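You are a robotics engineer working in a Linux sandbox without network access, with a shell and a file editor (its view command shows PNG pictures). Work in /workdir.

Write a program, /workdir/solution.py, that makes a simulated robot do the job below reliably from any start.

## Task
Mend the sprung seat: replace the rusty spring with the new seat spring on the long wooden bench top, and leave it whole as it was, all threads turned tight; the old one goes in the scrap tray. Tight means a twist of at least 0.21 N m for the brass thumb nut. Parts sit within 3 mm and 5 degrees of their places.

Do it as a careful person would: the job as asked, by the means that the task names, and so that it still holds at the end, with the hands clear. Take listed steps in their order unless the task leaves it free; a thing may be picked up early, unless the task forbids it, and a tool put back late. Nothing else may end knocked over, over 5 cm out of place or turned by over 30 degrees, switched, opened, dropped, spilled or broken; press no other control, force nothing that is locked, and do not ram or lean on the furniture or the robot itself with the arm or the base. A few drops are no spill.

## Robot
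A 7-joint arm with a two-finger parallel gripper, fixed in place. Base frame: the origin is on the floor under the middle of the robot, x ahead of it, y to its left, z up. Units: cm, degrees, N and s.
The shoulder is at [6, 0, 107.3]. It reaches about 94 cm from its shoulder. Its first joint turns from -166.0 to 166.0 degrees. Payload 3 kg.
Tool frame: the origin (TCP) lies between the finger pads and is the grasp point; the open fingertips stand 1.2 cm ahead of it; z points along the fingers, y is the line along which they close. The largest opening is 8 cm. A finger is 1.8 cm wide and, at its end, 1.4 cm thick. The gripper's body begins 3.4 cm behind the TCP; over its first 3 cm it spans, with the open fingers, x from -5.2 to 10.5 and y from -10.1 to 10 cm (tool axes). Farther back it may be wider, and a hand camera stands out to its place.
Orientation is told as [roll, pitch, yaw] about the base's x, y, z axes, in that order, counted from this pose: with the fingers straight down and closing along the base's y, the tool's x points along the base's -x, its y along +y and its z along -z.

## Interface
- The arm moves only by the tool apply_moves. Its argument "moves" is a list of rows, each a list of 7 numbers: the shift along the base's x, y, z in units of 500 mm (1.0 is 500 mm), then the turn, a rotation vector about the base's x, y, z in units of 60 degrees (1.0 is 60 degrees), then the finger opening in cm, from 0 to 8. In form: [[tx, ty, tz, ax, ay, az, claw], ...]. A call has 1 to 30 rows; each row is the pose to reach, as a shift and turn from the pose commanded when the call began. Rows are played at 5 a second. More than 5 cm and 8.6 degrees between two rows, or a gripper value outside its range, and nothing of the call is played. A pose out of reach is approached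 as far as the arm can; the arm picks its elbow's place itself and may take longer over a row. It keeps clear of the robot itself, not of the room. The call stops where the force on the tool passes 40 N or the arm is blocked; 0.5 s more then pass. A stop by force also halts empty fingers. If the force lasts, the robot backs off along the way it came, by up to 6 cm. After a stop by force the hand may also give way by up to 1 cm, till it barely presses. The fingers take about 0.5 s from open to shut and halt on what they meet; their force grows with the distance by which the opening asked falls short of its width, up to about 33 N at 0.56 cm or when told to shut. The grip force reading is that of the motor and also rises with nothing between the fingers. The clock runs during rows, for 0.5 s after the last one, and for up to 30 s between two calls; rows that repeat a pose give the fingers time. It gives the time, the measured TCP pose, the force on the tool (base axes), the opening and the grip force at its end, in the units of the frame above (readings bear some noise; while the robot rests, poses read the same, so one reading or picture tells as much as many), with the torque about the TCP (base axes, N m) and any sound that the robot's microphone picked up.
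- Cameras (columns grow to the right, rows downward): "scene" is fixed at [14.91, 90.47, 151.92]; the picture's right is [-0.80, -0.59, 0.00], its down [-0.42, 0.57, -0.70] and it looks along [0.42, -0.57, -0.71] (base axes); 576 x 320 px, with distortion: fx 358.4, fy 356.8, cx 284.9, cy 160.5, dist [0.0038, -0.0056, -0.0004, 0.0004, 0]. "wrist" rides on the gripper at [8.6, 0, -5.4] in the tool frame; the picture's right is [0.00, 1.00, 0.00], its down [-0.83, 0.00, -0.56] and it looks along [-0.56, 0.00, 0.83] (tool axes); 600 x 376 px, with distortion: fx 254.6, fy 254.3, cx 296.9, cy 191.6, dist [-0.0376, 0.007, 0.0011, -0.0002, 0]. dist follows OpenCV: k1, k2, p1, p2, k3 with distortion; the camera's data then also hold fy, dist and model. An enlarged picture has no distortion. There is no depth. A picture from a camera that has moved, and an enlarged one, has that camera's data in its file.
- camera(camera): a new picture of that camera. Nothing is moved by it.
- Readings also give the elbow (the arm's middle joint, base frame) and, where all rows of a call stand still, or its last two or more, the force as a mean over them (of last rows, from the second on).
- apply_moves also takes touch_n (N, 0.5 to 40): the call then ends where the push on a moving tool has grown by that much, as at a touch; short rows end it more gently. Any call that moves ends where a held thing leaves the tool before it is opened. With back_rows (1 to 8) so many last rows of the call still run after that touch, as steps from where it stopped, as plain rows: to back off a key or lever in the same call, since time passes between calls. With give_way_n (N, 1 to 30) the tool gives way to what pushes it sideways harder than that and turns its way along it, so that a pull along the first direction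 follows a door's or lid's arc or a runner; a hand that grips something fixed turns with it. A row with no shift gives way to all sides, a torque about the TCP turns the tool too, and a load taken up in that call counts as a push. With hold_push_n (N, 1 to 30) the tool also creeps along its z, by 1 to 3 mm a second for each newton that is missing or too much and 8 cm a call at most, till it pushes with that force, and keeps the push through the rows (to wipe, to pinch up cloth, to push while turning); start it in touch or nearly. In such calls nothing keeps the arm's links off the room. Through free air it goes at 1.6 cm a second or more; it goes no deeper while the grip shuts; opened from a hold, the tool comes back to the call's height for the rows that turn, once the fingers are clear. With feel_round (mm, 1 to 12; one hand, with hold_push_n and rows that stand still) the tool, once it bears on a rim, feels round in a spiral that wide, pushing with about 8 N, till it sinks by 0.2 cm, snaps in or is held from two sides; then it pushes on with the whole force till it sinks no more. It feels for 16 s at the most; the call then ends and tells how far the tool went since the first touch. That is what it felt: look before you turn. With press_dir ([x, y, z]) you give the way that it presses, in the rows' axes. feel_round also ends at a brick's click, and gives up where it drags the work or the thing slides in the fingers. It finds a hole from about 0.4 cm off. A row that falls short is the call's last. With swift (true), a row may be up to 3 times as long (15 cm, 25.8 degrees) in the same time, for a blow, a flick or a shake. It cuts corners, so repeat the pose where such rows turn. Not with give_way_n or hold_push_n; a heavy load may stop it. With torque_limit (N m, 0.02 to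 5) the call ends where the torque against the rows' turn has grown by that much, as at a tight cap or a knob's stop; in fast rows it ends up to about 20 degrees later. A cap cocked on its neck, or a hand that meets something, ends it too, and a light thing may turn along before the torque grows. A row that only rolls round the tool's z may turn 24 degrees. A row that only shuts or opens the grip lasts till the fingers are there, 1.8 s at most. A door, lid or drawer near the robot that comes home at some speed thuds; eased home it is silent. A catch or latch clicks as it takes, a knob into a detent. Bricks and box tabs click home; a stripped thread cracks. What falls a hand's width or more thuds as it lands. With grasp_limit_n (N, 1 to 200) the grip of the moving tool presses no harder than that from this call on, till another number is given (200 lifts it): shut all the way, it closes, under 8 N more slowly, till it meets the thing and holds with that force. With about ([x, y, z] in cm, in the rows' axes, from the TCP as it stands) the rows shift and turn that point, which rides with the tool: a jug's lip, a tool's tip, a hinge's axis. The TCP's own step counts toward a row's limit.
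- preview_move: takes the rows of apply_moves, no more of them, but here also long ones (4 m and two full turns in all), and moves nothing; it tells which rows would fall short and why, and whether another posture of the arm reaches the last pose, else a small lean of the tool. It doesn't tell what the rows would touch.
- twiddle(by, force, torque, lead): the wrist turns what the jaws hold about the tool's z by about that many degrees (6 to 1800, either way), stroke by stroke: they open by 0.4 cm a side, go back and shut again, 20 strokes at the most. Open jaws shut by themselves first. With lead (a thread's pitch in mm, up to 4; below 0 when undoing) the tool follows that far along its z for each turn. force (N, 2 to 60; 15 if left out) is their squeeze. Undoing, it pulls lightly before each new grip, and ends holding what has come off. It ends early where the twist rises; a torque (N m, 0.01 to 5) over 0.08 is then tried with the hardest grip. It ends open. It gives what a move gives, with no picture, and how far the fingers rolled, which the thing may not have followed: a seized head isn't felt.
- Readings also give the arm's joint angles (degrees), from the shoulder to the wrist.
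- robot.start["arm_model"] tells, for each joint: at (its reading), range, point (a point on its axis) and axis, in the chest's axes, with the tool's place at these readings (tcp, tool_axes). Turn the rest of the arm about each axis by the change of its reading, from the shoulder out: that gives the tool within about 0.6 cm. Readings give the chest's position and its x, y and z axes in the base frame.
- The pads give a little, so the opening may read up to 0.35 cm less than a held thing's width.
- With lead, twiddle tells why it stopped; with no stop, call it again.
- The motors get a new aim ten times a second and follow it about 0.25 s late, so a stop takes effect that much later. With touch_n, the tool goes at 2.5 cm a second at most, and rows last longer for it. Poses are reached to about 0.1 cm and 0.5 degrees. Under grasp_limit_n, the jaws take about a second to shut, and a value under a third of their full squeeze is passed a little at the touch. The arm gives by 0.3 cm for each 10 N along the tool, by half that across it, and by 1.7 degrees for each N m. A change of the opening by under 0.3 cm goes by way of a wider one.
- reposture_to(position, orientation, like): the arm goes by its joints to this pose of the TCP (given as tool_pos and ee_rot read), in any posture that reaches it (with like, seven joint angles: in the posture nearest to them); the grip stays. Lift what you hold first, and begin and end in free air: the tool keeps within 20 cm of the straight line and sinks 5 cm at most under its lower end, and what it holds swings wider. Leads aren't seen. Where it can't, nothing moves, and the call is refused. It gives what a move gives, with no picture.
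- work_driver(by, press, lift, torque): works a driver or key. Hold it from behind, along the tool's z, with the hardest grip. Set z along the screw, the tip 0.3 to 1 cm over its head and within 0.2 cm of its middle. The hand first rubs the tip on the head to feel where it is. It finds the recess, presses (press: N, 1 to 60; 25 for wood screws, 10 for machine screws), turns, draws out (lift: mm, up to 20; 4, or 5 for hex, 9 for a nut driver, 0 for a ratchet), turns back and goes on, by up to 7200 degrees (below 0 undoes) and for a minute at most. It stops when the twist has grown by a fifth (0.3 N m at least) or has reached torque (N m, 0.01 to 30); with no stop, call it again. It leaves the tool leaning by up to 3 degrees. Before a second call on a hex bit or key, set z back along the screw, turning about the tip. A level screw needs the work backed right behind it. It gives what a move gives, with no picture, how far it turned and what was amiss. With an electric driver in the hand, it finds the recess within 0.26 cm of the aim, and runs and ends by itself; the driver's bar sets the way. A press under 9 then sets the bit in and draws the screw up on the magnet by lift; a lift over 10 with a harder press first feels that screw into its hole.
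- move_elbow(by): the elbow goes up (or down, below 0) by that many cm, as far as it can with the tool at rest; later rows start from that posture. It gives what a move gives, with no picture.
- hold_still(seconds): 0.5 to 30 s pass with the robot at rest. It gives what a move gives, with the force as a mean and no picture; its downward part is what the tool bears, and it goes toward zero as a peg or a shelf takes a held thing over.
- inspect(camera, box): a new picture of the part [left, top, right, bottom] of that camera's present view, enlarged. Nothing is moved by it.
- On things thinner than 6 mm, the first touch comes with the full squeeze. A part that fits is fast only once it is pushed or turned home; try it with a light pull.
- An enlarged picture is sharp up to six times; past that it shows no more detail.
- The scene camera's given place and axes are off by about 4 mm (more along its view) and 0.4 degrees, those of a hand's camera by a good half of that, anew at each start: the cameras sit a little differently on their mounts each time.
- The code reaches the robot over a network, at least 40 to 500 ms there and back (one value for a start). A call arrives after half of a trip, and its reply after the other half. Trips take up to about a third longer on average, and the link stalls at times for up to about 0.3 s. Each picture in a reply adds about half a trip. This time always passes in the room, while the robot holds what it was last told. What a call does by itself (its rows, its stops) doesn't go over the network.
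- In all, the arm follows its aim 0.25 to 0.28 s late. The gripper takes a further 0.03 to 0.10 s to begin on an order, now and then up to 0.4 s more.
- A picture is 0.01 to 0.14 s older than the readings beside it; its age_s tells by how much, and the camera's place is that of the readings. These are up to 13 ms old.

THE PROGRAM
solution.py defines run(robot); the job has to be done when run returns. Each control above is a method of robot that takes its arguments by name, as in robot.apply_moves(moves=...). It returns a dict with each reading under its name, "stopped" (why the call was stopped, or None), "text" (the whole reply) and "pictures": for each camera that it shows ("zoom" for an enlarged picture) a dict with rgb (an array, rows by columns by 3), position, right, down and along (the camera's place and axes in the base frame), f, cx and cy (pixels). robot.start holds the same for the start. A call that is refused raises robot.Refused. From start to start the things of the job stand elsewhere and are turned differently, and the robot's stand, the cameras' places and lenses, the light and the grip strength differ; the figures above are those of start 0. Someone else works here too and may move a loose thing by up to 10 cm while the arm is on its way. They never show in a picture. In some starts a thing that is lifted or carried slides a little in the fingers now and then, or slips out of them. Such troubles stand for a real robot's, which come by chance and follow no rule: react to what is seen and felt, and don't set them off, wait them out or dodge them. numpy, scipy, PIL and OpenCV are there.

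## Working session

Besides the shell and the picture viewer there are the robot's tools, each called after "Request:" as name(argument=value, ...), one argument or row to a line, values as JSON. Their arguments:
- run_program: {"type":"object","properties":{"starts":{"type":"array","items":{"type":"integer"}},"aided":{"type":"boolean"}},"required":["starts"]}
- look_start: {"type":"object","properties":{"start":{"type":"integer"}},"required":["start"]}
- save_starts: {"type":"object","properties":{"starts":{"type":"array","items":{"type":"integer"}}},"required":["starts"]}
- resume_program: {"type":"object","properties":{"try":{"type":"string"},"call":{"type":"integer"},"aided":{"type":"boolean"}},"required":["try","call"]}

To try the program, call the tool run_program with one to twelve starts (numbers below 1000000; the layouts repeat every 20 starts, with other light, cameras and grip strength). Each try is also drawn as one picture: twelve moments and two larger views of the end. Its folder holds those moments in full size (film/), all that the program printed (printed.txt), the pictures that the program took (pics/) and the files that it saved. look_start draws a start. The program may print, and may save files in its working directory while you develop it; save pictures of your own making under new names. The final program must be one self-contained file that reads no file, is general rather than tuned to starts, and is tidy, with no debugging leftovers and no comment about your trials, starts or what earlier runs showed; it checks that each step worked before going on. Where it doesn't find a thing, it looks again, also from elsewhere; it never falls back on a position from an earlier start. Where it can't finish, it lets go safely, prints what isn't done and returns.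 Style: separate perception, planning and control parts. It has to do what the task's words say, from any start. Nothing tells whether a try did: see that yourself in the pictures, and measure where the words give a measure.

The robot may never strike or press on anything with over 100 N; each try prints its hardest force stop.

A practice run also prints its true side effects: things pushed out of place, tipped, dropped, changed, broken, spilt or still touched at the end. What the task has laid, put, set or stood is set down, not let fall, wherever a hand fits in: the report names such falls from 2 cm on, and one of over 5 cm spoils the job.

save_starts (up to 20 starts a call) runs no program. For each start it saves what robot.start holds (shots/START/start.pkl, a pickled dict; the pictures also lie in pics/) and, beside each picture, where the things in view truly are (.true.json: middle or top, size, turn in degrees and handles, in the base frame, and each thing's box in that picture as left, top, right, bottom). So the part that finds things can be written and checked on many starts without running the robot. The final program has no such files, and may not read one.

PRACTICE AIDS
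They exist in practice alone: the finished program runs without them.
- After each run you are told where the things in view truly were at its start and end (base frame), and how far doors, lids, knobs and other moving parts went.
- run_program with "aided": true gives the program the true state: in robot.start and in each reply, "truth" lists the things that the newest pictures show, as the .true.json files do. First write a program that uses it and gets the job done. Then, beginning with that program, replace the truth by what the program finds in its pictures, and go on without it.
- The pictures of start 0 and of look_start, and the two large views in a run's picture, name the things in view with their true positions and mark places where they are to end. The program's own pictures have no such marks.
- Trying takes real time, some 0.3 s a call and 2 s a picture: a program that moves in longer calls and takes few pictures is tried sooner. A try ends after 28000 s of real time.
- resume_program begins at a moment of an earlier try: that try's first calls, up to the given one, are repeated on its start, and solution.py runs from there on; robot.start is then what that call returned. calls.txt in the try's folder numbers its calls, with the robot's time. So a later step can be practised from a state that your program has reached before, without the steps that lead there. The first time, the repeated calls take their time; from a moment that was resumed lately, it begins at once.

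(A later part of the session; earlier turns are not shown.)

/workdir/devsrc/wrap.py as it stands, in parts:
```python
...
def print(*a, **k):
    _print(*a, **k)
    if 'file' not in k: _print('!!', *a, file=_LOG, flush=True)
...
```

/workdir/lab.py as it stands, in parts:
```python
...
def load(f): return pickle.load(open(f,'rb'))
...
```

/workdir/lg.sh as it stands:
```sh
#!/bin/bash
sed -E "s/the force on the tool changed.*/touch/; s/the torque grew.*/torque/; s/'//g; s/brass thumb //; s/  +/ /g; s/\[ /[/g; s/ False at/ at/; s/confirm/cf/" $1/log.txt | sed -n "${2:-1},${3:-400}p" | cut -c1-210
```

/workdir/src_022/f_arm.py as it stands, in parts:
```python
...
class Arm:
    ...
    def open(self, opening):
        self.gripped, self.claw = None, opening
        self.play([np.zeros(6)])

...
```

```bash
cd /workdir; ./lg.sh runs/024_start102 | sed -n '/lift the bar off/,$p' | head -32; echo; ./lg.sh runs/024_start104 | sed -n '/DROP/,/== take the second/p' | cut -c1-170; ./lg.sh runs/024_start104 | sed -n '/fit the new/,$p' | head -12
```

```text
 346.4 == lift the bar off
 349.4 v37 cf mounting bar True 0.72 at[63.07 11.13 86.25] tilt0/0 err[-0.03 0.03 0.05] dyaw0.4
 350.6 v38 cf mounting bar True 0.72 at[63.06 11.14 86.25] tilt0/0 err[-0.04 0.04 0.05] dyaw0.3
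 352.3 v39 cf mounting bar True 0.84 at[63.09 11.1 86.25] tilt0/0 err[-0.01 0. 0.05] dyaw0.3
 356.7 v40 take mounting bar held [-0.01 -0. 2.1 ] op 3.29 stance [-0. -0. -2.] free [0.01 -0.01 -0.01] -0.0 0.7 at[63.08 11.09 86.25] tilt0/0 err[-0.02 -0.01 0.05] dyaw0.4
 356.7 park [45. 1. 74.] tilt 0 stance [-0. -0. -2.]
 359.7 DROP mounting bar rough share 0.61 at 30
!! lift the bar off: (practice) let go
 386.4 v44 cf mounting bar True 0.85 at[45.74 4.61 76. ] tilt101/101 err[0.04 0.01 0.1 ] dyaw-0.3
 392.1 v45 cf mounting bar True 0.87 at[45.75 4.63 76. ] tilt101/101 err[0.05 0.03 0.1 ] dyaw-0.4
 393.4 v46 cf mounting bar True 0.87 at[45.74 4.63 76. ] tilt101/101 err[0.04 0.03 0.1 ] dyaw-0.4
 402.1 move {} [40.97, 4.75, 82.59] [-8.6, 45.0, 165.3] F [0.3, 0.1, -0.2] T -0.02 op 5.08 ts allow a turn about the tools z of: [360.0, 0.0] chest p
!! lift the bar off: the arm didnt get where it was sent
 402.9 move {} [40.96, 4.75, 82.58] [-8.6, 45.0, 165.2] F [0.7, 0.1, 0.4] T 0.01 op 5.08 ts allow a turn about the tools z of: [360.0, 0.0] chest p
 410.1 v47 cf mounting bar True 0.85 at[45.74 4.59 76. ] tilt101/101 err[0.04 -0.01 0.1 ] dyaw-0.4
 411.3 v48 cf mounting bar True 0.86 at[45.75 4.59 76. ] tilt101/101 err[0.05 -0.01 0.1 ] dyaw-0.3
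 418.5 move {} [41.03, 4.77, 82.65] [-10.6, 43.9, 162.9] F [-0.7, 0.3, -0.7] T 0.0 op 5.08 ts allow a turn about the tools z of: [360.0, 0.0] chest p
!! lift the bar off: the arm didnt get where it was sent
 419.3 move {} [40.42, 4.79, 83.3] [-10.6, 43.9, 162.9] F [0.5, 0.1, 0.1] T 0.04 op 5.08 ts allow a turn about the tools z of: [360.0, 0.0] chest p
 426.3 v49 cf mounting bar True 0.87 at[45.72 4.61 76. ] tilt101/101 err[0.02 0.01 0.1 ] dyaw-0.3
 427.5 v50 cf mounting bar True 0.86 at[45.74 4.59 76. ] tilt101/101 err[0.04 -0.01 0.1 ] dyaw-0.4
 434.8 move {} [41.0, 4.75, 82.62] [-8.7, 44.9, 165.5] F [0.3, 0.0, -0.4] T -0.01 op 5.08 ts allow a turn about the tools z of: [360.0, 0.0] chest p
!! lift the bar off: the arm didnt get where it was sent
 435.6 move {} [41.0, 4.75, 82.61] [-8.8, 44.8, 165.3] F [-0.5, 0.2, -0.5] T 0.02 op 5.08 ts allow a turn about the tools z of: [360.0, 0.0] chest p
 442.7 v51 cf mounting bar True 0.86 at[45.71 4.6 76. ] tilt101/101 err[0.01 -0. 0.1 ] dyaw-0.3
 443.9 v52 cf mounting bar True 0.86 at[45.72 4.62 76. ] tilt101/101 err[0.02 0.02 0.1 ] dyaw-0.4
 451.1 move {} [41.06, 4.75, 82.67] [-8.4, 44.9, 165.5] F [0.7, 0.4, -0.1] T 0.0 op 5.08 ts allow a turn about the tools z of: [360.0, 0.0] chest p
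!! lift the bar off: the arm didnt get where it was sent
 451.9 move {} [40.99, 4.74, 82.75] [-8.5, 44.9, 165.4] F [0.4, -0.8, -0.2] T -0.03 op 5.08 ts allow a turn about the tools z of: [360.0, 0.0] chest p
 459.2 v53 cf mounting bar True 0.86 at[45.72 4.6 76. ] tilt101/101 err[0.02 0. 0.1 ] dyaw-0.4
 460.4 v54 cf mounting bar True 0.86 at[45.72 4.62 76. ] tilt101/101 err[0.02 0.02 0.1 ] dyaw-0.3
 467.7 move {} [40.92, 4.76, 82.6] [-8.8, 45.0, 165.2] F [-0.6, -0.2, -0.3] T 0.03 op 5.08 ts allow a turn about the tools z of: [360.0, 0.0] chest p

 175.6 DROP nut rough share 0.37 at 22
!! take the first nut off: (practice) let go
 202.6 v21 cf nut True 0.84 at[39.96 35. 74.87] tilt180/180 err[-0.04 0. -0.03]
 214.2 v23 cf nut True 0.90 at[39.91 34.98 74.87] tilt180/180 err[-0.09 -0.02 -0.03]
 215.8 v24 cf nut True 0.88 at[39.92 34.99 74.87] tilt180/180 err[-0.08 -0.01 -0.03]
 221.7 v25 cf nut True 0.88 at[39.9 34.95 74.87] tilt180/180 err[-0.1 -0.05 -0.03]
 226.8 v26 take nut held [0.3 0.08 0.42] op 3.13 stance [-42. -24. 120.] free [0.06 0. -0.02] -4.0 0.77 at[39.89 34.94 74.87] tilt180/180 err[-0.11 -0.06 -0.03]
 226.8 park [37. 37. 76.] tilt 100 stance [-23. -22. -47.]
 230.8 v27 grip [-0.01 -0.01 -0.01] 1.0 0.74 at[39.85 34.9 78.99] tilt180/180 err[-0.05 -0.1 -0.01]
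 238.2 v28 grip [0.1 -0.02 -0.06] 3.0 0.75 at[37.38 35.85 78.57] tilt100/100 err[0.08 0.05 -0.03]
 242.9 move {touch_n: 6.0} [36.77, 36.44, 76.4] [0.1, -32.0, -46.6] F [-0.1, 0.9, -0.5] T -0.04 op 3.13 row 17: touch
 244.2 move {touch_n: 6.0} [36.77, 36.41, 76.4] [0.0, -32.0, -46.6] F [0.3, -0.2, 0.1] T -0.01 op 3.13 row 3: touch
 244.2 v29 grip [-0.16 -0. 0.09] 2.0 0.86 at[37.41 35.85 75.66] tilt100/100 err[0.11 0.05 -0.04]
 244.2 lowered -0.01 off [-0.55 -0.18 -0.01]
 265.4 v33 cf nut True 0.82 at[37.02 35.95 75.51] tilt90/90 err[0.02 0.05 -0.09]
!! take the first nut off: it doesnt stand upright
 278.1 v35 cf nut True 0.76 at[37.03 36.01 75.51] tilt90/90 err[0.03 0.11 -0.09]
 279.8 v36 cf nut True 0.81 at[37.05 35.99 75.51] tilt90/90 err[0.05 0.09 -0.09]
 284.9 v37 cf nut True 0.82 at[37.02 35.97 75.51] tilt90/90 err[0.02 0.07 -0.09]
 290.0 v38 take nut held [0.83 0.06 1.06] op 3.1 stance [15. 19. -48.] free [0.03 -0. -0.02] -0.0 0.85 at[37.1 36.02 75.51] tilt90/90 err[0.1 0.02 -0.09]
 290.0 park [38. 36. 75.] tilt 36 stance [-20. -22. -41.]
 292.9 v39 grip [-0.14 0.01 0.12] 2.0 0.71 at[36.99 35.98 77.58] tilt90/90 err[0.09 -0.02 -0.12]
 294.8 move {touch_n: 4.0} [37.34, 35.63, 78.48] [-2.2, 13.8, -46.2] F [-0.5, 0.2, -1.3] T 0.0 op 3.1 short by 0.2 cm and 8.0 degrees) joints allow a turn about
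 294.8 v40 grip [0.03 0. -0.03] -0.0 0.78 at[37.24 35.77 77.77] tilt80/80 err[0.04 0.07 -0.03]
 296.9 move {touch_n: 4.0} [37.33, 35.55, 79.69] [-1.8, 11.7, -46.1] F [0.0, -0.5, 0.0] T -0.02 op 3.1 short by 0.2 cm and 5.0 degrees) joints allow a turn about
 296.9 v41 grip [-0.03 -0.01 0.03] 0.0 0.77 at[37.25 35.67 78.97] tilt78/78 err[0.05 -0.03 -0.13]
 299.1 move {touch_n: 4.0} [37.4, 35.45, 81.19] [-1.4, 9.2, -45.3] F [0.3, 0.3, -0.9] T 0.01 op 3.1 short by 0.3 cm and 9.0 degrees) joints allow a turn about
 299.1 v42 grip [0.18 -0. -0.14] -1.0 0.78 at[37.34 35.55 80.49] tilt75/75 err[0.04 -0.05 -0.01]
 301.5 move {touch_n: 4.0} [37.32, 35.43, 83.21] [-1.4, 5.5, -44.9] F [1.1, -0.5, -1.1] T 0.02 op 3.1 short by 0.2 cm and 5.0 degrees) joints allow a turn about
!! take the first nut off: it met something on the way
 301.5 park [38. 36. 75.] tilt 36 stance [-20. -22. -41.]
 303.1 move {touch_n: 12.0} [37.38, 35.37, 82.94] [-1.4, 5.5, -44.9] F [0.4, -0.3, -1.3] T 0.02 op 3.1 short by 0.6 cm and 0.0 degrees) joints allow a turn about
 304.7 move {touch_n: 12.0} [37.38, 35.18, 82.44] [-1.3, 6.0, -44.3] F [0.0, -0.1, -0.4] T -0.01 op 3.1 short by 0.4 cm and 0.0 degrees) joints allow a turn about
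 305.9 move {touch_n: 12.0} [37.46, 35.08, 82.13] [-1.7, 6.1, -44.4] F [-0.4, -0.1, -0.9] T -0.01 op 3.1 short by 0.7 cm and 0.0 degrees) joints allow a turn about
 307.3 move {touch_n: 12.0} [37.5, 34.99, 81.87] [-1.7, 6.2, -44.4] F [0.1, -0.2, -1.4] T 0.02 op 3.1 short by 0.4 cm and 0.0 degrees) joints allow a turn about
 308.6 move {touch_n: 12.0} [37.55, 34.91, 81.53] [-1.6, 6.6, -44.0] F [0.4, 0.5, -0.4] T 0.01 op 3.1 short by 0.6 cm and 1.0 degrees) joints allow a turn about
 310.0 move {touch_n: 12.0} [37.62, 34.82, 81.38] [-2.0, 6.8, -44.0] F [-1.0, -0.1, -0.9] T 0.03 op 3.1 short by 0.4 cm and 0.0 degrees) joints allow a turn about
 311.2 move {touch_n: 6.0} [37.64, 34.71, 80.94] [-1.9, 7.3, -44.0] F [0.4, 0.7, -0.4] T 0.01 op 3.1 short by 0.6 cm and 0.0 degrees) joints allow a turn about
 312.8 move {touch_n: 6.0} [37.75, 34.63, 80.45] [-1.9, 7.3, -43.5] F [-0.1, 0.6, -0.5] T 0.0 op 3.1 short by 0.4 cm and 0.0 degrees) joints allow a turn about
 314.0 move {touch_n: 6.0} [37.8, 34.53, 80.15] [-2.2, 8.0, -43.6] F [1.0, -0.5, -0.7] T -0.03 op 3.1 short by 0.6 cm and 0.0 degrees) joints allow a turn about
 315.8 move {touch_n: 6.0} [37.88, 34.34, 79.51] [-2.1, 7.9, -43.6] F [0.2, 0.2, -0.7] T 0.03 op 3.1 short by 0.4 cm and 1.0 degrees) joints allow a turn about
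 317.0 move {touch_n: 6.0} [38.04, 34.28, 79.12] [-2.4, 8.6, -43.1] F [0.4, -0.3, -0.8] T 0.02 op 3.1 short by 0.6 cm and 0.0 degrees) joints allow a turn about
 318.6 move {touch_n: 6.0} [38.11, 34.13, 78.62] [-2.4, 8.6, -43.1] F [0.4, -0.3, -1.0] T 0.0 op 3.1 short by 0.4 cm and 0.0 degrees) joints allow a turn about
 319.8 move {touch_n: 6.0} [38.14, 34.05, 78.24] [-2.4, 8.6, -43.1] F [0.0, -0.6, -1.0] T 0.04 op 3.1 short by 0.6 cm and 0.0 degrees) joints allow a turn about
 321.4 move {touch_n: 6.0} [38.21, 33.99, 77.74] [-2.7, 9.3, -42.6] F [-0.1, 0.2, -0.7] T 0.01 op 3.1 short by 0.4 cm and 1.0 degrees) joints allow a turn about
 322.6 move {touch_n: 6.0} [38.28, 33.89, 77.31] [-2.7, 9.3, -42.6] F [-0.2, -0.3, -0.1] T -0.03 op 3.1 short by 0.6 cm and 1.0 degrees) joints allow a turn about
 324.5 move {touch_n: 6.0} [38.4, 33.83, 76.7] [-2.9, 9.9, -42.2] F [-0.2, 0.1, -0.8] T 0.03 op 3.1 short by 0.5 cm and 1.0 degrees) joints allow a turn about
 325.7 move {touch_n: 6.0} [38.43, 33.74, 76.31] [-2.9, 9.9, -42.2] F [0.0, 0.7, -0.3] T 0.0 op 3.1 short by 0.6 cm and 0.0 degrees) joints allow a turn about
 327.0 move {touch_n: 6.0} [38.43, 33.74, 76.26] [-2.9, 9.9, -42.2] F [0.5, 0.0, -0.6] T -0.02 op 3.1 row 2: touch
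 347.4 v46 cf nut True 0.84 at[37.69 32.59 75.51] tilt90/90 err[-0.01 -0.01 -0.09]
 358.1 v48 cf nut True 0.86 at[37.74 32.69 75.51] tilt90/90 err[0.04 0.09 -0.09]
 359.8 v49 cf nut True 0.80 at[37.73 32.65 75.51] tilt90/90 err[0.03 0.05 -0.09]
 364.6 v50 cf nut True 0.84 at[37.73 32.58 75.51] tilt90/90 err[0.03 -0.02 -0.09]
 369.5 v51 take nut held [0.81 0.08 0.42] op 3.12 stance [13. 13. -41.] free [0.08 0. -0.04] 0.0 0.91 at[37.83 32.66 75.51] tilt90/90 err[0.03 -0.04 -0.09]
 369.5 park [38. 34. 76.] tilt 90 stance [13. 13. -45.]
 372.4 v52 grip [0.05 -0. -0.02] 0.0 0.87 at[37.73 32.58 77.43] tilt90/90 err[0.03 -0.02 -0.07]
 374.5 v53 grip [0. -0. 0.] -0.0 0.9 at[37.42 33.79 77.36] tilt90/90 err[0.12 -0.01 -0.14]
 378.4 move {touch_n: 6.0} [37.37, 33.72, 75.67] [0.1, 18.6, -45.4] F [0.6, -1.0, 0.8] T -0.04 op 3.12 row 13: touch
 379.7 move {touch_n: 6.0} [37.44, 33.77, 75.66] [0.1, 18.6, -45.4] F [0.1, -1.2, -0.4] T -0.01 op 3.12 row 3: touch
 379.7 v54 grip [-0.05 -0. 0.03] -0.0 0.93 at[37.47 33.81 75.51] tilt90/90 err[0.07 0.01 -0.09]
 379.7 lowered -0.01 off [-1.44 0.8 -0. ]
 400.6 v58 cf nut True 0.84 at[37.53 33.99 75.53] tilt90/90 err[0.03 -0.01 -0.07]
!! take the first nut off: it doesnt stand upright
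 413.0 v60 cf nut True 0.81 at[37.52 34.03 75.53] tilt90/90 err[0.02 0.03 -0.07]
 414.7 v61 cf nut True 0.83 at[37.54 34.06 75.53] tilt90/90 err[0.04 0.06 -0.07]
 419.8 v62 cf nut True 0.79 at[37.54 34.05 75.53] tilt90/90 err[0.04 0.05 -0.07]
 424.6 v63 take nut held [0.79 0.07 0.83] op 3.05 stance [21. 13. -45.] free [0.02 0. -0.01] -0.0 0.84 at[37.58 34.01 75.53] tilt90/90 err[0.08 0.01 -0.07]
 424.6 park [37. 34. 75.] tilt 38 stance [-17. -23. -33.]
 427.5 v64 grip [0.02 -0. -0.01] 0.0 0.77 at[37.66 34.04 77.7 ] tilt90/90 err[0.06 0.04 -0. ]
 429.5 move {touch_n: 4.0} [37.64, 33.74, 78.32] [5.5, 12.4, -41.4] F [-0.4, 0.3, -1.3] T 0.03 op 3.05 short by 0.3 cm and 6.0 degrees) joints allow a turn about
 429.5 v65 grip [0.02 -0.01 -0.01] -0.0 0.77 at[37.65 33.85 77.86] tilt79/79 err[0.05 0.05 -0.04]
 431.6 move {touch_n: 4.0} [37.7, 33.69, 79.68] [5.3, 9.7, -40.5] F [-0.1, -0.3, -1.4] T -0.03 op 3.05 y 0.1 cm and 3.0 degrees) joints allow a turn about the too
 431.6 v66 grip [0. -0.01 -0. ] 0.0 0.78 at[37.72 33.78 79.21] tilt76/76 err[0.02 -0.02 -0.09]
 433.9 move {touch_n: 4.0} [37.67, 33.68, 81.29] [5.2, 6.1, -40.1] F [0.1, 0.2, -1.1] T -0.03 op 3.05 short by 0.2 cm and 7.0 degrees) joints allow a turn about
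 433.9 v67 grip [-0. 0. 0.] 0.0 0.82 at[37.72 33.76 80.82] tilt73/73 err[0.02 0.06 -0.08]
 436.2 move {touch_n: 4.0} [37.66, 33.58, 83.36] [4.4, 1.1, -39.3] F [0.2, -0.6, -1.0] T -0.01 op 3.05 short by 0.2 cm and 5.0 degrees) joints allow a turn about
!! take the first nut off: it met something on the way
 436.2 park [37. 34. 75.] tilt 38 stance [-17. -23. -33.]
 437.9 move {touch_n: 12.0} [37.71, 33.44, 83.0] [4.4, 1.1, -38.8] F [-0.9, -0.4, -0.7] T 0.0 op 3.05 short by 0.7 cm and 0.0 degrees) joints allow a turn about
 439.5 move {touch_n: 12.0} [37.75, 33.3, 82.61] [4.2, 1.8, -38.8] F [-1.5, -0.1, -1.2] T 0.01 op 3.05 short by 0.4 cm and 0.0 degrees) joints allow a turn about
 440.7 move {touch_n: 12.0} [37.8, 33.27, 82.25] [3.8, 2.1, -38.2] F [0.3, -1.1, -1.4] T 0.0 op 3.05 and 1.0 degrees) joints allow a turn about the tools z of
 442.1 move {touch_n: 12.0} [37.83, 33.15, 82.13] [3.7, 2.1, -38.4] F [-0.4, 0.1, -1.0] T 0.01 op 3.05 short by 0.4 cm and 0.0 degrees) joints allow a turn about
 443.3 move {touch_n: 6.0} [37.82, 33.14, 81.82] [3.9, 2.5, -38.4] F [-0.5, -0.3, -0.1] T -0.03 op 3.05 short by 0.7 cm and 0.0 degrees) joints allow a turn about
 444.9 move {touch_n: 6.0} [37.96, 33.03, 81.39] [3.5, 2.8, -38.4] F [0.0, -0.4, -1.1] T 0.0 op 3.05 short by 0.4 cm and 0.0 degrees) joints allow a turn about
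 446.1 move {touch_n: 6.0} [38.02, 32.91, 81.05] [3.3, 3.5, -37.9] F [-0.7, -0.1, -0.8] T -0.01 op 3.05 short by 0.7 cm and 0.0 degrees) joints allow a turn about
 447.7 move {touch_n: 6.0} [38.02, 32.74, 80.6] [3.3, 3.4, -37.9] F [-0.3, 0.2, -0.3] T 0.0 op 3.05 short by 0.4 cm and 0.0 degrees) joints allow a turn about
 448.9 move {touch_n: 6.0} [38.05, 32.63, 80.22] [2.9, 3.7, -37.4] F [0.2, -0.1, -0.9] T 0.03 op 3.05 short by 0.7 cm and 0.0 degrees) joints allow a turn about
 450.5 move {touch_n: 6.0} [38.2, 32.62, 79.83] [3.1, 4.1, -37.4] F [0.4, 0.5, 0.1] T 0.01 op 3.05 short by 0.4 cm and 0.0 degrees) joints allow a turn about
 451.7 move {touch_n: 6.0} [38.29, 32.5, 79.5] [2.7, 4.4, -37.4] F [0.0, 0.6, -0.8] T -0.02 op 3.05 short by 0.6 cm and 0.0 degrees) joints allow a turn about
 453.3 move {touch_n: 6.0} [38.39, 32.4, 79.0] [2.7, 4.4, -37.0] F [0.4, -0.1, -0.4] T 0.01 op 3.05 short by 0.4 cm and 1.0 degrees) joints allow a turn about
 454.5 move {touch_n: 6.0} [38.37, 32.42, 78.63] [2.5, 5.1, -37.0] F [0.1, -0.5, -0.7] T 0.01 op 3.05 short by 0.6 cm and 0.0 degrees) joints allow a turn about
 456.1 move {touch_n: 6.0} [38.53, 32.27, 78.23] [2.5, 5.0, -37.0] F [-0.3, 0.1, -1.6] T 0.01 op 3.05 short by 0.4 cm and 1.0 degrees) joints allow a turn about
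 457.3 move {touch_n: 6.0} [38.54, 32.24, 77.86] [2.0, 5.3, -36.5] F [-0.2, -0.1, -1.0] T -0.01 op 3.05 short by 0.7 cm and 1.0 degrees) joints allow a turn about
 458.9 move {touch_n: 6.0} [38.5, 32.15, 77.49] [2.3, 5.7, -36.5] F [-0.1, -0.1, -1.2] T -0.01 op 3.05 short by 0.4 cm and 1.0 degrees) joints allow a turn about
 460.1 move {touch_n: 6.0} [38.66, 32.1, 77.06] [1.9, 6.0, -36.5] F [-0.1, -0.8, -0.3] T -0.01 op 3.05 short by 0.6 cm and 1.0 degrees) joints allow a turn about
 461.7 move {touch_n: 6.0} [38.64, 32.12, 76.71] [1.9, 6.0, -36.0] F [0.4, -0.3, -0.5] T 0.03 op 3.05 short by 0.4 cm and 1.0 degrees) joints allow a turn about
 462.9 move {touch_n: 6.0} [38.71, 31.96, 76.27] [1.7, 6.6, -36.0] F [0.9, -0.8, -0.6] T 0.0 op 3.05 short by 0.6 cm and 1.0 degrees) joints allow a turn about
 464.4 move {touch_n: 6.0} [38.81, 31.94, 76.09] [1.7, 6.6, -36.1] F [-0.4, -0.9, 0.9] T -0.01 op 3.05 row 4: touch
 484.5 v71 cf nut True 0.83 at[39.21 31.78 75.53] tilt90/90 err[0.01 -0.02 -0.07]
 495.5 v73 cf nut True 0.78 at[39.28 31.87 75.53] tilt90/90 err[0.08 0.07 -0.07]
 497.2 v74 cf nut True 0.73 at[39.3 31.85 75.53] tilt90/90 err[0.1 0.05 -0.07]
 501.6 v75 cf nut True 0.85 at[39.25 31.8 75.53] tilt90/90 err[0.05 -0. -0.07]
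 506.6 v76 take nut held [0.82 0.03 0.78] op 3.09 stance [8. 9. -40.] free [-0.03 0. 0.03] -0.0 0.86 at[39.25 31.84 75.53] tilt90/90 err[0.05 0.04 -0.07]
 506.6 park [37. 35. 76.] tilt 90 stance [9. 8. -48.]
 535.6 v77 grip [0.09 0.01 -0.05] 1.0 0.92 at[39.26 31.76 77.71] tilt90/90 err[0.06 0.06 0.01]
 538.4 v78 grip [-0. -0. -0.] -0.0 0.85 at[37.45 33.62 77.93] tilt91/91 err[0.05 0.02 -0.07]
 539.9 move {touch_n: 6.0} [37.46, 33.53, 78.55] [-0.2, 12.6, -47.5] F [-1.0, -0.3, -0.4] T 0.0 op 3.05 short by 0.4 cm and 1.0 degrees) joints allow a turn about
 541.5 move {touch_n: 6.0} [37.58, 33.44, 78.08] [-0.2, 12.6, -47.5] F [0.4, -0.4, -0.7] T -0.02 op 3.05 short by 0.4 cm and 1.0 degrees) joints allow a turn about
 543.1 move {touch_n: 6.0} [37.61, 33.35, 77.68] [-0.2, 12.6, -47.5] F [0.9, -0.1, -1.3] T -0.03 op 3.05 short by 0.4 cm and 1.0 degrees) joints allow a turn about
 544.7 move {touch_n: 6.0} [37.75, 33.35, 77.25] [-0.5, 13.2, -47.1] F [-0.4, 1.0, -1.4] T -0.02 op 3.05 short by 0.4 cm and 1.0 degrees) joints allow a turn about
 546.1 move {touch_n: 6.0} [37.77, 33.24, 77.06] [-0.5, 13.2, -47.1] F [0.2, 0.3, -0.4] T 0.0 op 3.05 short by 0.4 cm and 1.0 degrees) joints allow a turn about
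 547.5 move {touch_n: 6.0} [37.77, 33.2, 76.8] [-0.5, 13.2, -47.1] F [-0.2, -0.8, -0.8] T -0.02 op 3.05 short by 0.4 cm and 1.0 degrees) joints allow a turn about
 548.9 move {touch_n: 6.0} [37.68, 33.17, 76.59] [-0.8, 13.9, -47.1] F [1.2, -0.2, -0.5] T -0.02 op 3.05 short by 0.5 cm and 1.0 degrees) joints allow a turn about
 550.1 move {touch_n: 6.0} [37.79, 33.09, 76.49] [-0.9, 13.9, -47.1] F [0.2, 0.3, -1.3] T 0.0 op 3.05 short by 0.3 cm and 1.0 degrees) joints allow a turn about
 550.1 v79 grip [-0.07 0. 0.04] -0.0 0.89 at[37.76 33.18 75.88] tilt92/92 err[0.06 -0.02 -0.02]
 550.1 lowered 0.33 off [0.22 -0.71 0.39]
 571.1 v83 cf nut True 0.79 at[37.95 33.49 75.53] tilt90/90 err[0.05 0.09 -0.07]
!! take the first nut off: it doesnt stand upright
 584.4 v85 cf nut True 0.71 at[38.04 33.58 75.53] tilt90/90 err[0.14 0.18 -0.07]
 586.1 v86 cf nut True 0.74 at[38. 33.55 75.53] tilt90/90 err[0.1 0.15 -0.07]
 591.1 v87 cf nut True 0.77 at[37.97 33.45 75.53] tilt90/90 err[0.07 0.05 -0.07]
 596.0 v88 take nut held [0.76 0.07 1.07] op 3.13 stance [21. 13. -44.] free [0.07 -0. -0.04] -0.0 0.82 at[37.96 33.45 75.53] tilt90/90 err[0.06 0.05 -0.07]
 596.0 park [38. 34. 75.] tilt 36 stance [-19. -23. -38.]
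 598.9 v89 grip [-0.01 0.01 0.04] 1.0 0.8 at[38.06 33.47 77.82] tilt90/91 err[0.06 -0.03 -0.08]
 600.8 move {touch_n: 4.0} [37.91, 33.37, 78.73] [5.0, 11.3, -42.3] F [0.1, 0.2, -1.4] T 0.0 op 3.1 by 0.3 cm and 6.0 degrees) joints allow a turn about the to
 600.8 v90 grip [0.03 -0. -0.02] -0.0 0.79 at[37.93 33.5 78. ] tilt78/78 err[0.03 0. -0.1 ]
 602.9 move {touch_n: 4.0} [37.89, 33.24, 80.08] [4.9, 8.4, -41.9] F [-0.1, 0.2, -0.4] T -0.01 op 3.1 short by 0.2 cm and 3.0 degrees) joints allow a turn about
 602.9 v91 grip [-0.01 -0. 0.01] 0.0 0.81 at[37.93 33.35 79.34] tilt75/75 err[0.03 0.05 -0.06]
 605.2 move {touch_n: 4.0} [37.92, 33.22, 81.63] [4.1, 5.2, -41.6] F [0.5, -0.3, -0.8] T 0.0 op 3.1 short by 0.4 cm and 9.0 degrees) joints allow a turn about
 605.2 v92 grip [-0. 0. 0.] -0.0 0.83 at[37.98 33.29 80.89] tilt71/72 err[0.08 -0.01 -0.01]
 607.6 move {touch_n: 4.0} [37.85, 33.4, 83.68] [3.6, 0.9, -41.3] F [-0.5, 1.4, -0.4] T 0.02 op 3.1 y 0.2 cm and 6.0 degrees) joints allow a turn about the too
!! take the first nut off: it met something on the way
 607.6 park [38. 34. 75.] tilt 36 stance [-19. -23. -38.]
 609.1 move {touch_n: 12.0} [37.89, 33.31, 83.36] [3.7, 1.2, -41.0] F [0.1, -1.0, -0.7] T -0.03 op 3.1 short by 0.7 cm and 0.0 degrees) joints allow a turn about
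 610.5 move {touch_n: 12.0} [37.95, 33.16, 83.14] [3.7, 1.2, -41.0] F [1.4, 0.7, -0.9] T 0.01 op 3.1 short by 0.3 cm and 0.0 degrees) joints allow a turn about
 611.9 move {touch_n: 12.0} [37.89, 33.06, 82.85] [3.5, 1.9, -40.9] F [-0.1, 0.6, -1.3] T -0.02 op 3.1 short by 0.7 cm and 0.0 degrees) joints allow a turn about
 613.5 move {touch_n: 12.0} [38.07, 32.92, 82.53] [3.5, 1.9, -40.4] F [0.3, -0.7, -1.2] T -0.02 op 3.1 short by 0.4 cm and 1.0 degrees) joints allow a turn about
 614.7 move {touch_n: 12.0} [38.07, 32.92, 82.24] [3.0, 2.1, -40.4] F [-1.2, -0.6, -0.5] T 0.01 op 3.1 short by 0.7 cm and 1.0 degrees) joints allow a turn about
 616.1 move {touch_n: 12.0} [38.12, 32.81, 82.09] [3.0, 2.1, -40.4] F [0.4, 0.6, -1.0] T 0.01 op 3.1 short by 0.4 cm and 1.0 degrees) joints allow a turn about
 617.3 move {touch_n: 6.0} [38.17, 32.73, 81.73] [2.8, 2.8, -40.5] F [0.0, -0.2, -0.4] T 0.02 op 3.1 short by 0.6 cm and 0.0 degrees) joints allow a turn about
 618.9 move {touch_n: 6.0} [38.15, 32.6, 81.28] [2.3, 3.0, -40.0] F [0.5, 0.2, -0.1] T -0.04 op 3.1 short by 0.4 cm and 1.0 degrees) joints allow a turn about
 620.1 move {touch_n: 6.0} [38.16, 32.52, 80.96] [2.6, 3.5, -40.0] F [-0.1, 0.8, -0.4] T -0.01 op 3.1 short by 0.6 cm and 0.0 degrees) joints allow a turn about
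 621.7 move {touch_n: 6.0} [38.3, 32.45, 80.61] [2.1, 3.7, -39.5] F [1.6, -0.4, -0.9] T -0.04 op 3.1 short by 0.4 cm and 0.0 degrees) joints allow a turn about
 622.9 move {touch_n: 6.0} [38.39, 32.42, 80.22] [2.3, 4.2, -39.6] F [0.1, 0.0, -1.4] T -0.04 op 3.1 and 0.0 degrees) joints allow a turn about the tools z of
 624.5 move {touch_n: 6.0} [38.42, 32.26, 79.81] [2.0, 4.3, -39.3] F [0.4, 0.6, -1.4] T -0.04 op 3.1 short by 0.4 cm and 1.0 degrees) joints allow a turn about
 625.7 move {touch_n: 6.0} [38.46, 32.2, 79.5] [2.0, 4.3, -39.2] F [-0.8, 0.4, -0.8] T 0.0 op 3.1 short by 0.6 cm and 0.0 degrees) joints allow a turn about
 627.4 move {touch_n: 6.0} [38.54, 32.12, 79.04] [1.8, 4.9, -38.8] F [-0.3, -1.3, -0.8] T -0.02 op 3.1 short by 0.5 cm and 1.0 degrees) joints allow a turn about
 628.6 move {touch_n: 6.0} [38.58, 32.01, 78.68] [1.8, 4.9, -38.8] F [0.5, -0.4, -0.7] T 0.01 op 3.1 short by 0.6 cm and 1.0 degrees) joints allow a turn about
 630.2 move {touch_n: 6.0} [38.68, 31.99, 78.28] [1.4, 5.2, -38.8] F [0.6, -0.5, -0.9] T -0.01 op 3.1 short by 0.4 cm and 1.0 degrees) joints allow a turn about
 631.4 move {touch_n: 6.0} [38.68, 31.98, 77.93] [1.6, 5.6, -38.3] F [1.1, -1.4, -1.3] T 0.01 op 3.1 short by 0.7 cm and 1.0 degrees) joints allow a turn about
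 633.0 move {touch_n: 6.0} [38.77, 31.85, 77.49] [1.2, 5.8, -38.3] F [0.6, -0.2, -0.3] T 0.01 op 3.1 short by 0.4 cm and 1.0 degrees) joints allow a turn about
 634.2 move {touch_n: 6.0} [38.84, 31.82, 77.06] [1.2, 5.9, -38.3] F [0.2, 0.8, -1.0] T 0.01 op 3.1 by 0.7 cm and 1.0 degrees) joints allow a turn about the to
 636.0 move {touch_n: 6.0} [38.96, 31.62, 76.61] [1.0, 6.5, -37.9] F [0.0, -0.4, -1.6] T -0.02 op 3.1 short by 0.4 cm and 1.0 degrees) joints allow a turn about
 637.3 move {touch_n: 6.0} [39.03, 31.63, 76.36] [0.9, 6.5, -37.8] F [-1.2, 0.7, 0.0] T 0.0 op 3.09 row 2: touch
 638.5 move {touch_n: 6.0} [39.04, 31.6, 76.36] [0.9, 6.5, -37.9] F [0.4, -1.1, 1.6] T -0.01 op 3.09 row 2: touch
 658.5 v96 cf nut True 0.82 at[39.67 31.74 75.51] tilt90/90 err[-0.03 0.04 -0.09]
 669.5 v98 cf nut True 0.72 at[39.7 31.75 75.51] tilt90/90 err[-0. 0.05 -0.09]
 671.2 v99 cf nut True 0.72 at[39.78 31.79 75.51] tilt90/90 err[0.08 0.09 -0.09]
 675.5 v100 cf nut True 0.86 at[39.6 31.72 75.51] tilt90/90 err[-0.1 0.02 -0.09]
 681.1 v101 take nut held [-0.92 0.09 0.36] op 3.1 stance [-0. 0. 140.] free [0.21 -0.02 -0.1 ] 0.0 0.76 at[39.4 31.67 75.51] tilt90/90 err[-0.2 0.07 -0.09]
 681.1 park [38. 34. 76.] tilt 90 stance [0. -0. 0.]
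 695.2 v102 grip [-0.02 -0. 0.02] 0.0 0.78 at[39.45 31.58 77.5 ] tilt90/90 err[-0.15 -0.02 -0.1 ]
 700.8 v103 grip [-0. -0. -0.03] -1.0 0.95 at[37.47 33.71 77.47] tilt90/90 err[0.17 0.01 -0.03]
 704.4 move {touch_n: 6.0} [37.42, 33.71, 75.94] [-0.1, 0.2, 0.0] F [0.0, -0.6, 0.5] T -0.01 op 3.07 row 12: touch
 705.7 move {touch_n: 6.0} [37.42, 33.7, 75.94] [-0.2, 0.2, 0.0] F [1.2, 0.1, 0.1] T 0.01 op 3.07 row 3: touch
 705.7 v104 grip [0.02 -0. 0.06] -0.0 0.92 at[37.44 33.77 75.52] tilt90/90 err[0.14 0.07 -0.08]
 705.7 lowered 0.01 off [0.04 0.14 0. ]
 725.1 v108 cf nut True 0.86 at[37.29 34.34 75.54] tilt90/90 err[-0.01 0.04 -0.06]
!! take the first nut off: it doesnt stand upright
 737.1 v110 cf nut True 0.83 at[37.29 34.29 75.54] tilt90/90 err[-0.01 -0.01 -0.06]
 738.8 v111 cf nut True 0.84 at[37.28 34.34 75.54] tilt90/90 err[-0.02 0.04 -0.06]
 742.4 v112 cf nut True 0.85 at[37.3 34.33 75.54] tilt90/90 err[0. 0.03 -0.06]
 747.5 v113 take nut held [-0.94 0.21 0.88] op 3.14 stance [-1. -18. -0.] free [-0.04 0. 0. ] -1.0 0.66 at[37.41 34.47 75.54] tilt90/90 err[0.11 0.17 -0.06]
 747.5 park [37. 34. 75.] tilt 38 stance [-5. 34. 2.]
 750.3 v114 grip [0.3 -0.03 -0.21] 1.0 0.84 at[37.33 34.5 77.73] tilt90/90 err[0.13 0.1 -0.07]
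 753.5 v115 grip [-0.45 -0.03 0.43] 4.0 0.76 at[37.39 33.88 77.6 ] tilt38/38 err[-0.01 0.18 -0.2 ]
 757.8 move {touch_n: 6.0} [37.63, 33.67, 75.82] [-4.5, 33.5, 0.4] F [-0.3, -0.4, 0.7] T 0.03 op 3.16 row 15: touch
 759.2 move {touch_n: 6.0} [37.63, 33.67, 75.82] [-4.5, 33.5, 0.4] F [0.1, 0.3, 0.4] T 0.03 op 3.16 row 3: touch
 759.2 v116 grip [0.04 -0. -0.03] 0.0 0.75 at[37.36 33.75 75.21] tilt38/38 err[-0.04 0.15 -0.19]
 759.2 lowered -0.13 off [0.56 -0.52 -0.12]
 779.7 v120 cf nut True 0.85 at[38.17 33.61 74.87] tilt0/0 err[-0.03 0.01 -0.03]
 779.7 == take the second nut off
 995.1 == fit the new spring
1001.9 move {} [57.39, 43.04, 86.2] [-0.5, 0.2, 39.3] F [-0.5, -1.1, -0.1] T -0.01 op 5.45 short by 2.3 cm and 2.0 degrees) joints allow a turn about 
!! fit the new spring: the arm didnt get where it was sent
1009.3 move {} [57.45, 43.17, 86.14] [0.4, 0.0, 39.9] F [0.5, -0.5, -0.3] T 0.02 op 5.45 y 2.0 cm and 1.0 degrees) joints allow a turn about the too
!! fit the new spring: the arm didnt get where it was sent
1016.4 move {} [57.29, 43.22, 86.11] [-0.4, -0.1, 39.6] F [0.6, 1.0, 0.7] T 0.01 op 5.45 2.2 cm and 1.0 degrees) joints allow a turn about the tool
!! fit the new spring: the arm didnt get where it was sent
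1023.7 move {} [57.31, 43.25, 85.92] [0.3, -0.2, 39.7] F [-0.5, 0.2, 0.4] T 0.0 op 5.45 y 2.0 cm and 1.0 degrees) joints allow a turn about the too
!! fit the new spring: the arm didnt get where it was sent
1030.9 move {} [57.55, 43.12, 86.22] [-0.2, 0.4, 39.4] F [0.1, -0.7, -0.2] T 0.01 op 5.45 y 2.4 cm and 2.0 degrees) joints allow a turn about the too
!! fit the new spring: the arm didnt get where it was sent
1038.2 move {} [57.1, 43.49, 85.95] [0.0, -0.5, 40.1] F [1.0, 0.2, 0.3] T -0.02 op 5.45 y 1.6 cm and 1.0 degrees) joints allow a turn about the too
```

```bash
cd /workdir; python - <<'E'
import pickle
s=pickle.load(open('shots/0/start.pkl','rb')); print(s.keys()); print(s['arm_model']); print({k:v for k,v in s.items() if k not in('pictures','arm_model','text','truth')})
E
grep -nE " (29[2-5]|100[01])\.[0-9]" runs/024_start104/calls.txt | head; grep -nE " 40[0-3]\.[0-9]" runs/024_start102/calls.txt | head -5; head -3 runs/024_start102/calls.txt | cut -c1-300
```

```text
dict_keys(['stopped', 'text', 'clock', 'tool_pos', 'ee_rot', 'force', 'ft_torque', 'opening', 'grasp_force', 'joint angles', 'elbow', 'chest position', 'chest axes', 'pictures', 'arm_model'])
{'at': [78.01, -7.75, 0.88, 129.08, 0.13, 58.66, 78.79], 'range': [[-164.0, 164.0], [-99.0, 99.0], [-164.0, 164.0], [6.0, 174.0], [-164.0, 164.0], [-33.0, 179.0], [-209.0, 119.0]], 'point': [[6.0, 0.0, 0.0], [6.0, 0.0, 0.0], [5.12, -4.17, 31.31], [6.69, 3.86, 32.42], [13.87, 40.24, 19.5], [13.87, 40.24, 19.5], [15.57, 48.88, 8.8]], 'axis': [[0.0, 0.0, 1.0], [-0.9782, 0.2077, 0.0], [-0.028, -0.1319, 0.9909], [-0.9812, 0.1928, -0.0021], [0.1657, 0.8379, -0.5201], [-0.981, 0.194, -0.0001], [0.0001, 0.0, -1.0]], 'slides': [False, False, False, False, False, False, False], 'tcp': [15.57, 48.87, -1.2], 'tool_axes':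 [[-1.0, -0.0005, -0.0001], [-0.0005, 1.0, 0.0], [0.0001, 0.0, -1.0]]}
{'stopped': None, 'clock': 0.0, 'tool_pos': [15.56, 48.88, 106.13], 'ee_rot': [0.0, 0.0, 0.0], 'force': [1.1, -0.1, 0.1], 'ft_torque': [-0.01, 0.01, 0.01], 'opening': 8.0, 'grasp_force': 0.1, 'joint angles': [78.0, -7.7, 0.9, 129.1, 0.1, 58.7, 78.8], 'elbow': [6.47, 3.84, 139.75], 'chest position': [-0.02, -0.01, 107.3], 'chest axes': [[1.0, 0.0004, 0.0], [-0.0004, 1.0, 0.0], [0.0, 0.0, 1.0]]}
135:135 292.9 s apply_moves
136:136 293.1 s camera
137:137 294.8 s apply_moves
138:138 295.1 s camera
497:497 1001.9 s apply_moves
203:203 400.1 s apply_moves
204:204 402.1 s apply_moves
205:205 402.9 s apply_moves
1 0.8 s apply_moves
2 3.6 s apply_moves
3 3.7 s camera
```

```bash
cd /workdir; cat > solution.py <<'E'
def run(robot):
    s = robot.start
    print(s['text'][:900]); print(s.keys())
    r = robot.preview_move(moves=[[0.02, 0.05, 0, 0, 0, 0, 5]]); print(r['text'])
    r = robot.reposture_to(position=[50, 35, 100], orientation=[0, 0, 0], like=[35, 20, 0, 100, 0, 60, 35]); print(r['text'])
    print(robot.preview_move(moves=[[0.02, 0.05, 0, 0, 0, 0, 5]])['text'])
E
```

```text
(no output)
```

Request:
resume_program(
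  try="024_start104",
  call=137,
)

```text
start 104: the program crashed; ended at 292 s after 2 calls; force stops 0; side effects: seat nut0 is still touched; picture: runs/025_start104/film.png
truly, at the start (base frame, cm): sprung seat middle [57.4, 23.8, 80.4], turned -98.0 degrees; seat spring middle [58.6, 32.2, 82.1], turned -98.0 degrees; seat spring middle [58.4, 45.6, 76.5], turned -7.0 degrees; seat spring middle [56.2, 15.4, 82.1], turned -98.0 degrees; mounting bar middle [57.4, 23.8, 86.2], turned -98.0 degrees; brass thumb nut middle [58.6, 32.2, 86.0], turned -98.0 degrees; brass thumb nut middle [56.2, 15.4, 86.0], turned -98.0 degrees; rusty spring middle [57.4, 23.8, 82.1], turned -98.0 degrees; scrap tray top [65.5, -8.8, 74.4], turned -101.0 degrees; tension spring middle [39.7, 26.5, 74.9], turned -103.0 degrees
truly, at the end (base frame, cm): sprung seat middle [57.4, 23.8, 80.4], turned -98.0 degrees; seat spring middle [58.6, 32.2, 82.1], turned -98.0 degrees; seat spring middle [58.4, 45.6, 76.5], turned -7.0 degrees; seat spring middle [56.2, 15.4, 82.1], turned -98.0 degrees; mounting bar middle [57.4, 23.8, 86.2], turned -98.0 degrees; brass thumb nut middle [37.3, 35.7, 77.8], turned 48.0 degrees; brass thumb nut middle [56.2, 15.4, 86.0], turned -98.0 degrees; rusty spring middle [57.4, 23.8, 82.1], turned -98.0 degrees; scrap tray top [65.5, -8.8, 74.4], turned -101.0 degrees; tension spring middle [39.7, 26.5, 74.9], turned -103.0 degrees
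clock: 291.4
tool_pos: [37.46, 35.56, 78.04]
ee_rot: [-2.3, 14.0, -46.3]
force: [-0.4, 0.2, -0.4]
ft_torque: [0.01, 0.01, 0.0]
opening: 3.1
grasp_force: 38.9
joint angles: [163.2, -43.5, -127.0, 136.0, -46.4, 28.8, 118.7]
elbow: [32.09, -0.92, 126.96]
out of reach, approached as far as the arm can: row 3 (row 3: joint 1, 7 at its end (1 is at the shoulder); short by 0.3 cm and 8.0 degrees)
joints allow a turn about the tool's z of: [0.0, -340.0]
chest position: [-0.0, 0.0, 107.3]
chest axes: [[1.0, 0.0001, 0.0], [-0.0001, 1.0, 0.0], [0.0, 0.0, 1.0]]
dict_keys(['stopped', 'text', 'clock', 'tool_pos', 'ee_rot', 'force', 'ft_torque', 'opening', 'grasp_force', 'joint angles', 'elbow', 'out of reach, approached as far as the arm can', "joints allow a turn about the tool's z of", 'chest position', 'chest axes', 'pictures', 'arm_model'])
would fall short: row 1 (row 1: joint 1, 7 at its end (1 is at the shoulder); short by 1.9 cm and 0.0 degrees; another posture of the arm reaches the last pose)
Traceback (most recent call last):
  File "solution.py", line 5, in run
    r = robot.reposture_to(position=[50, 35, 100], orientation=[0, 0, 0], like=[35, 20, 0, 100, 0, 60, 35]); print(r['text'])
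Refused: it found no way there; nothing moved
```

Request:
resume_program(
  try="024_start102",
  call=204,
)

```text
start 102: the program ran to its end; ended at 408 s after 3 calls; force stops 0; side effects: none; picture: runs/026_start102/film.png
truly, at the start (base frame, cm): sprung seat middle [63.2, 11.1, 80.4], turned -93.0 degrees; seat spring middle [63.6, 19.6, 82.1], turned -93.0 degrees; seat spring middle [64.3, 36.3, 76.5], turned 111.0 degrees; seat spring middle [62.8, 2.6, 82.1], turned -93.0 degrees; mounting bar middle [63.2, 11.1, 86.2], turned -93.0 degrees; brass thumb nut middle [63.6, 19.6, 86.0], turned -93.0 degrees; brass thumb nut middle [62.8, 2.6, 86.0], turned -93.0 degrees; rusty spring middle [63.2, 11.1, 82.1], turned -93.0 degrees; scrap tray top [69.7, -20.2, 74.4], turned -95.0 degrees; scrap tray middle [69.7, -20.2, 75.2], turned -95.0 degrees; large bobbin middle [57.7, -43.5, 76.1], turned -90.0 degrees; tension spring middle [44.7, 16.5, 74.9], turned -103.0 degrees; tension nut middle [63.5, -43.5, 75.6], turned -90.0 degrees
truly, at the end (base frame, cm): sprung seat middle [63.2, 11.1, 80.4], turned -91.0 degrees; seat spring middle [63.4, 19.6, 82.1], turned -91.0 degrees; seat spring middle [64.3, 36.3, 76.5], turned 111.0 degrees; seat spring middle [62.9, 2.6, 82.1], turned -92.0 degrees; mounting bar middle [49.0, 4.4, 75.6], turned -91.0 degrees; brass thumb nut middle [41.1, 25.0, 74.9], turned -16.0 degrees; brass thumb nut middle [57.3, -16.8, 74.9], turned -14.0 degrees; rusty spring middle [63.1, 11.2, 82.1], turned -92.0 degrees; tension spring middle [44.7, 16.5, 74.9], turned -103.0 degrees
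clock: 403.2
tool_pos: [41.08, 4.93, 79.33]
ee_rot: [23.3, 43.1, -150.6]
force: [-0.3, -0.8, -0.4]
ft_torque: [-0.01, 0.04, -0.02]
opening: 5.05
grasp_force: 0.1
joint angles: [-28.0, 12.3, 34.8, 164.2, -163.5, 43.9, -34.2]
elbow: [19.85, -2.18, 136.81]
joints allow a turn about the tool's z of: [190.0, -180.0]
chest position: [0.0, -0.02, 107.28]
chest axes: [[1.0, 0.0, 0.0], [0.0, 1.0, 0.0], [0.0, 0.0, 1.0]]
dict_keys(['stopped', 'text', 'clock', 'tool_pos', 'ee_rot', 'force', 'ft_torque', 'opening', 'grasp_force', 'joint angles', 'elbow', "joints allow a turn about the tool's z of", 'chest position', 'chest axes', 'pictures', 'arm_model'])
every row is in reach
clock: 407.9
tool_pos: [50.01, 35.07, 100.05]
ee_rot: [-0.1, -0.2, 0.1]
force: [0.0, -0.3, -0.4]
ft_torque: [0.01, -0.01, 0.03]
opening: 5.05
grasp_force: 0.0
joint angles: [35.5, 6.9, 3.1, 120.8, -0.7, 52.2, 39.0]
elbow: [15.52, 7.08, 137.89]
chest position: [0.0, -0.02, 107.28]
chest axes: [[1.0, 0.0, 0.0], [0.0, 1.0, 0.0], [0.0, 0.0, 1.0]]
every row is in reach
```

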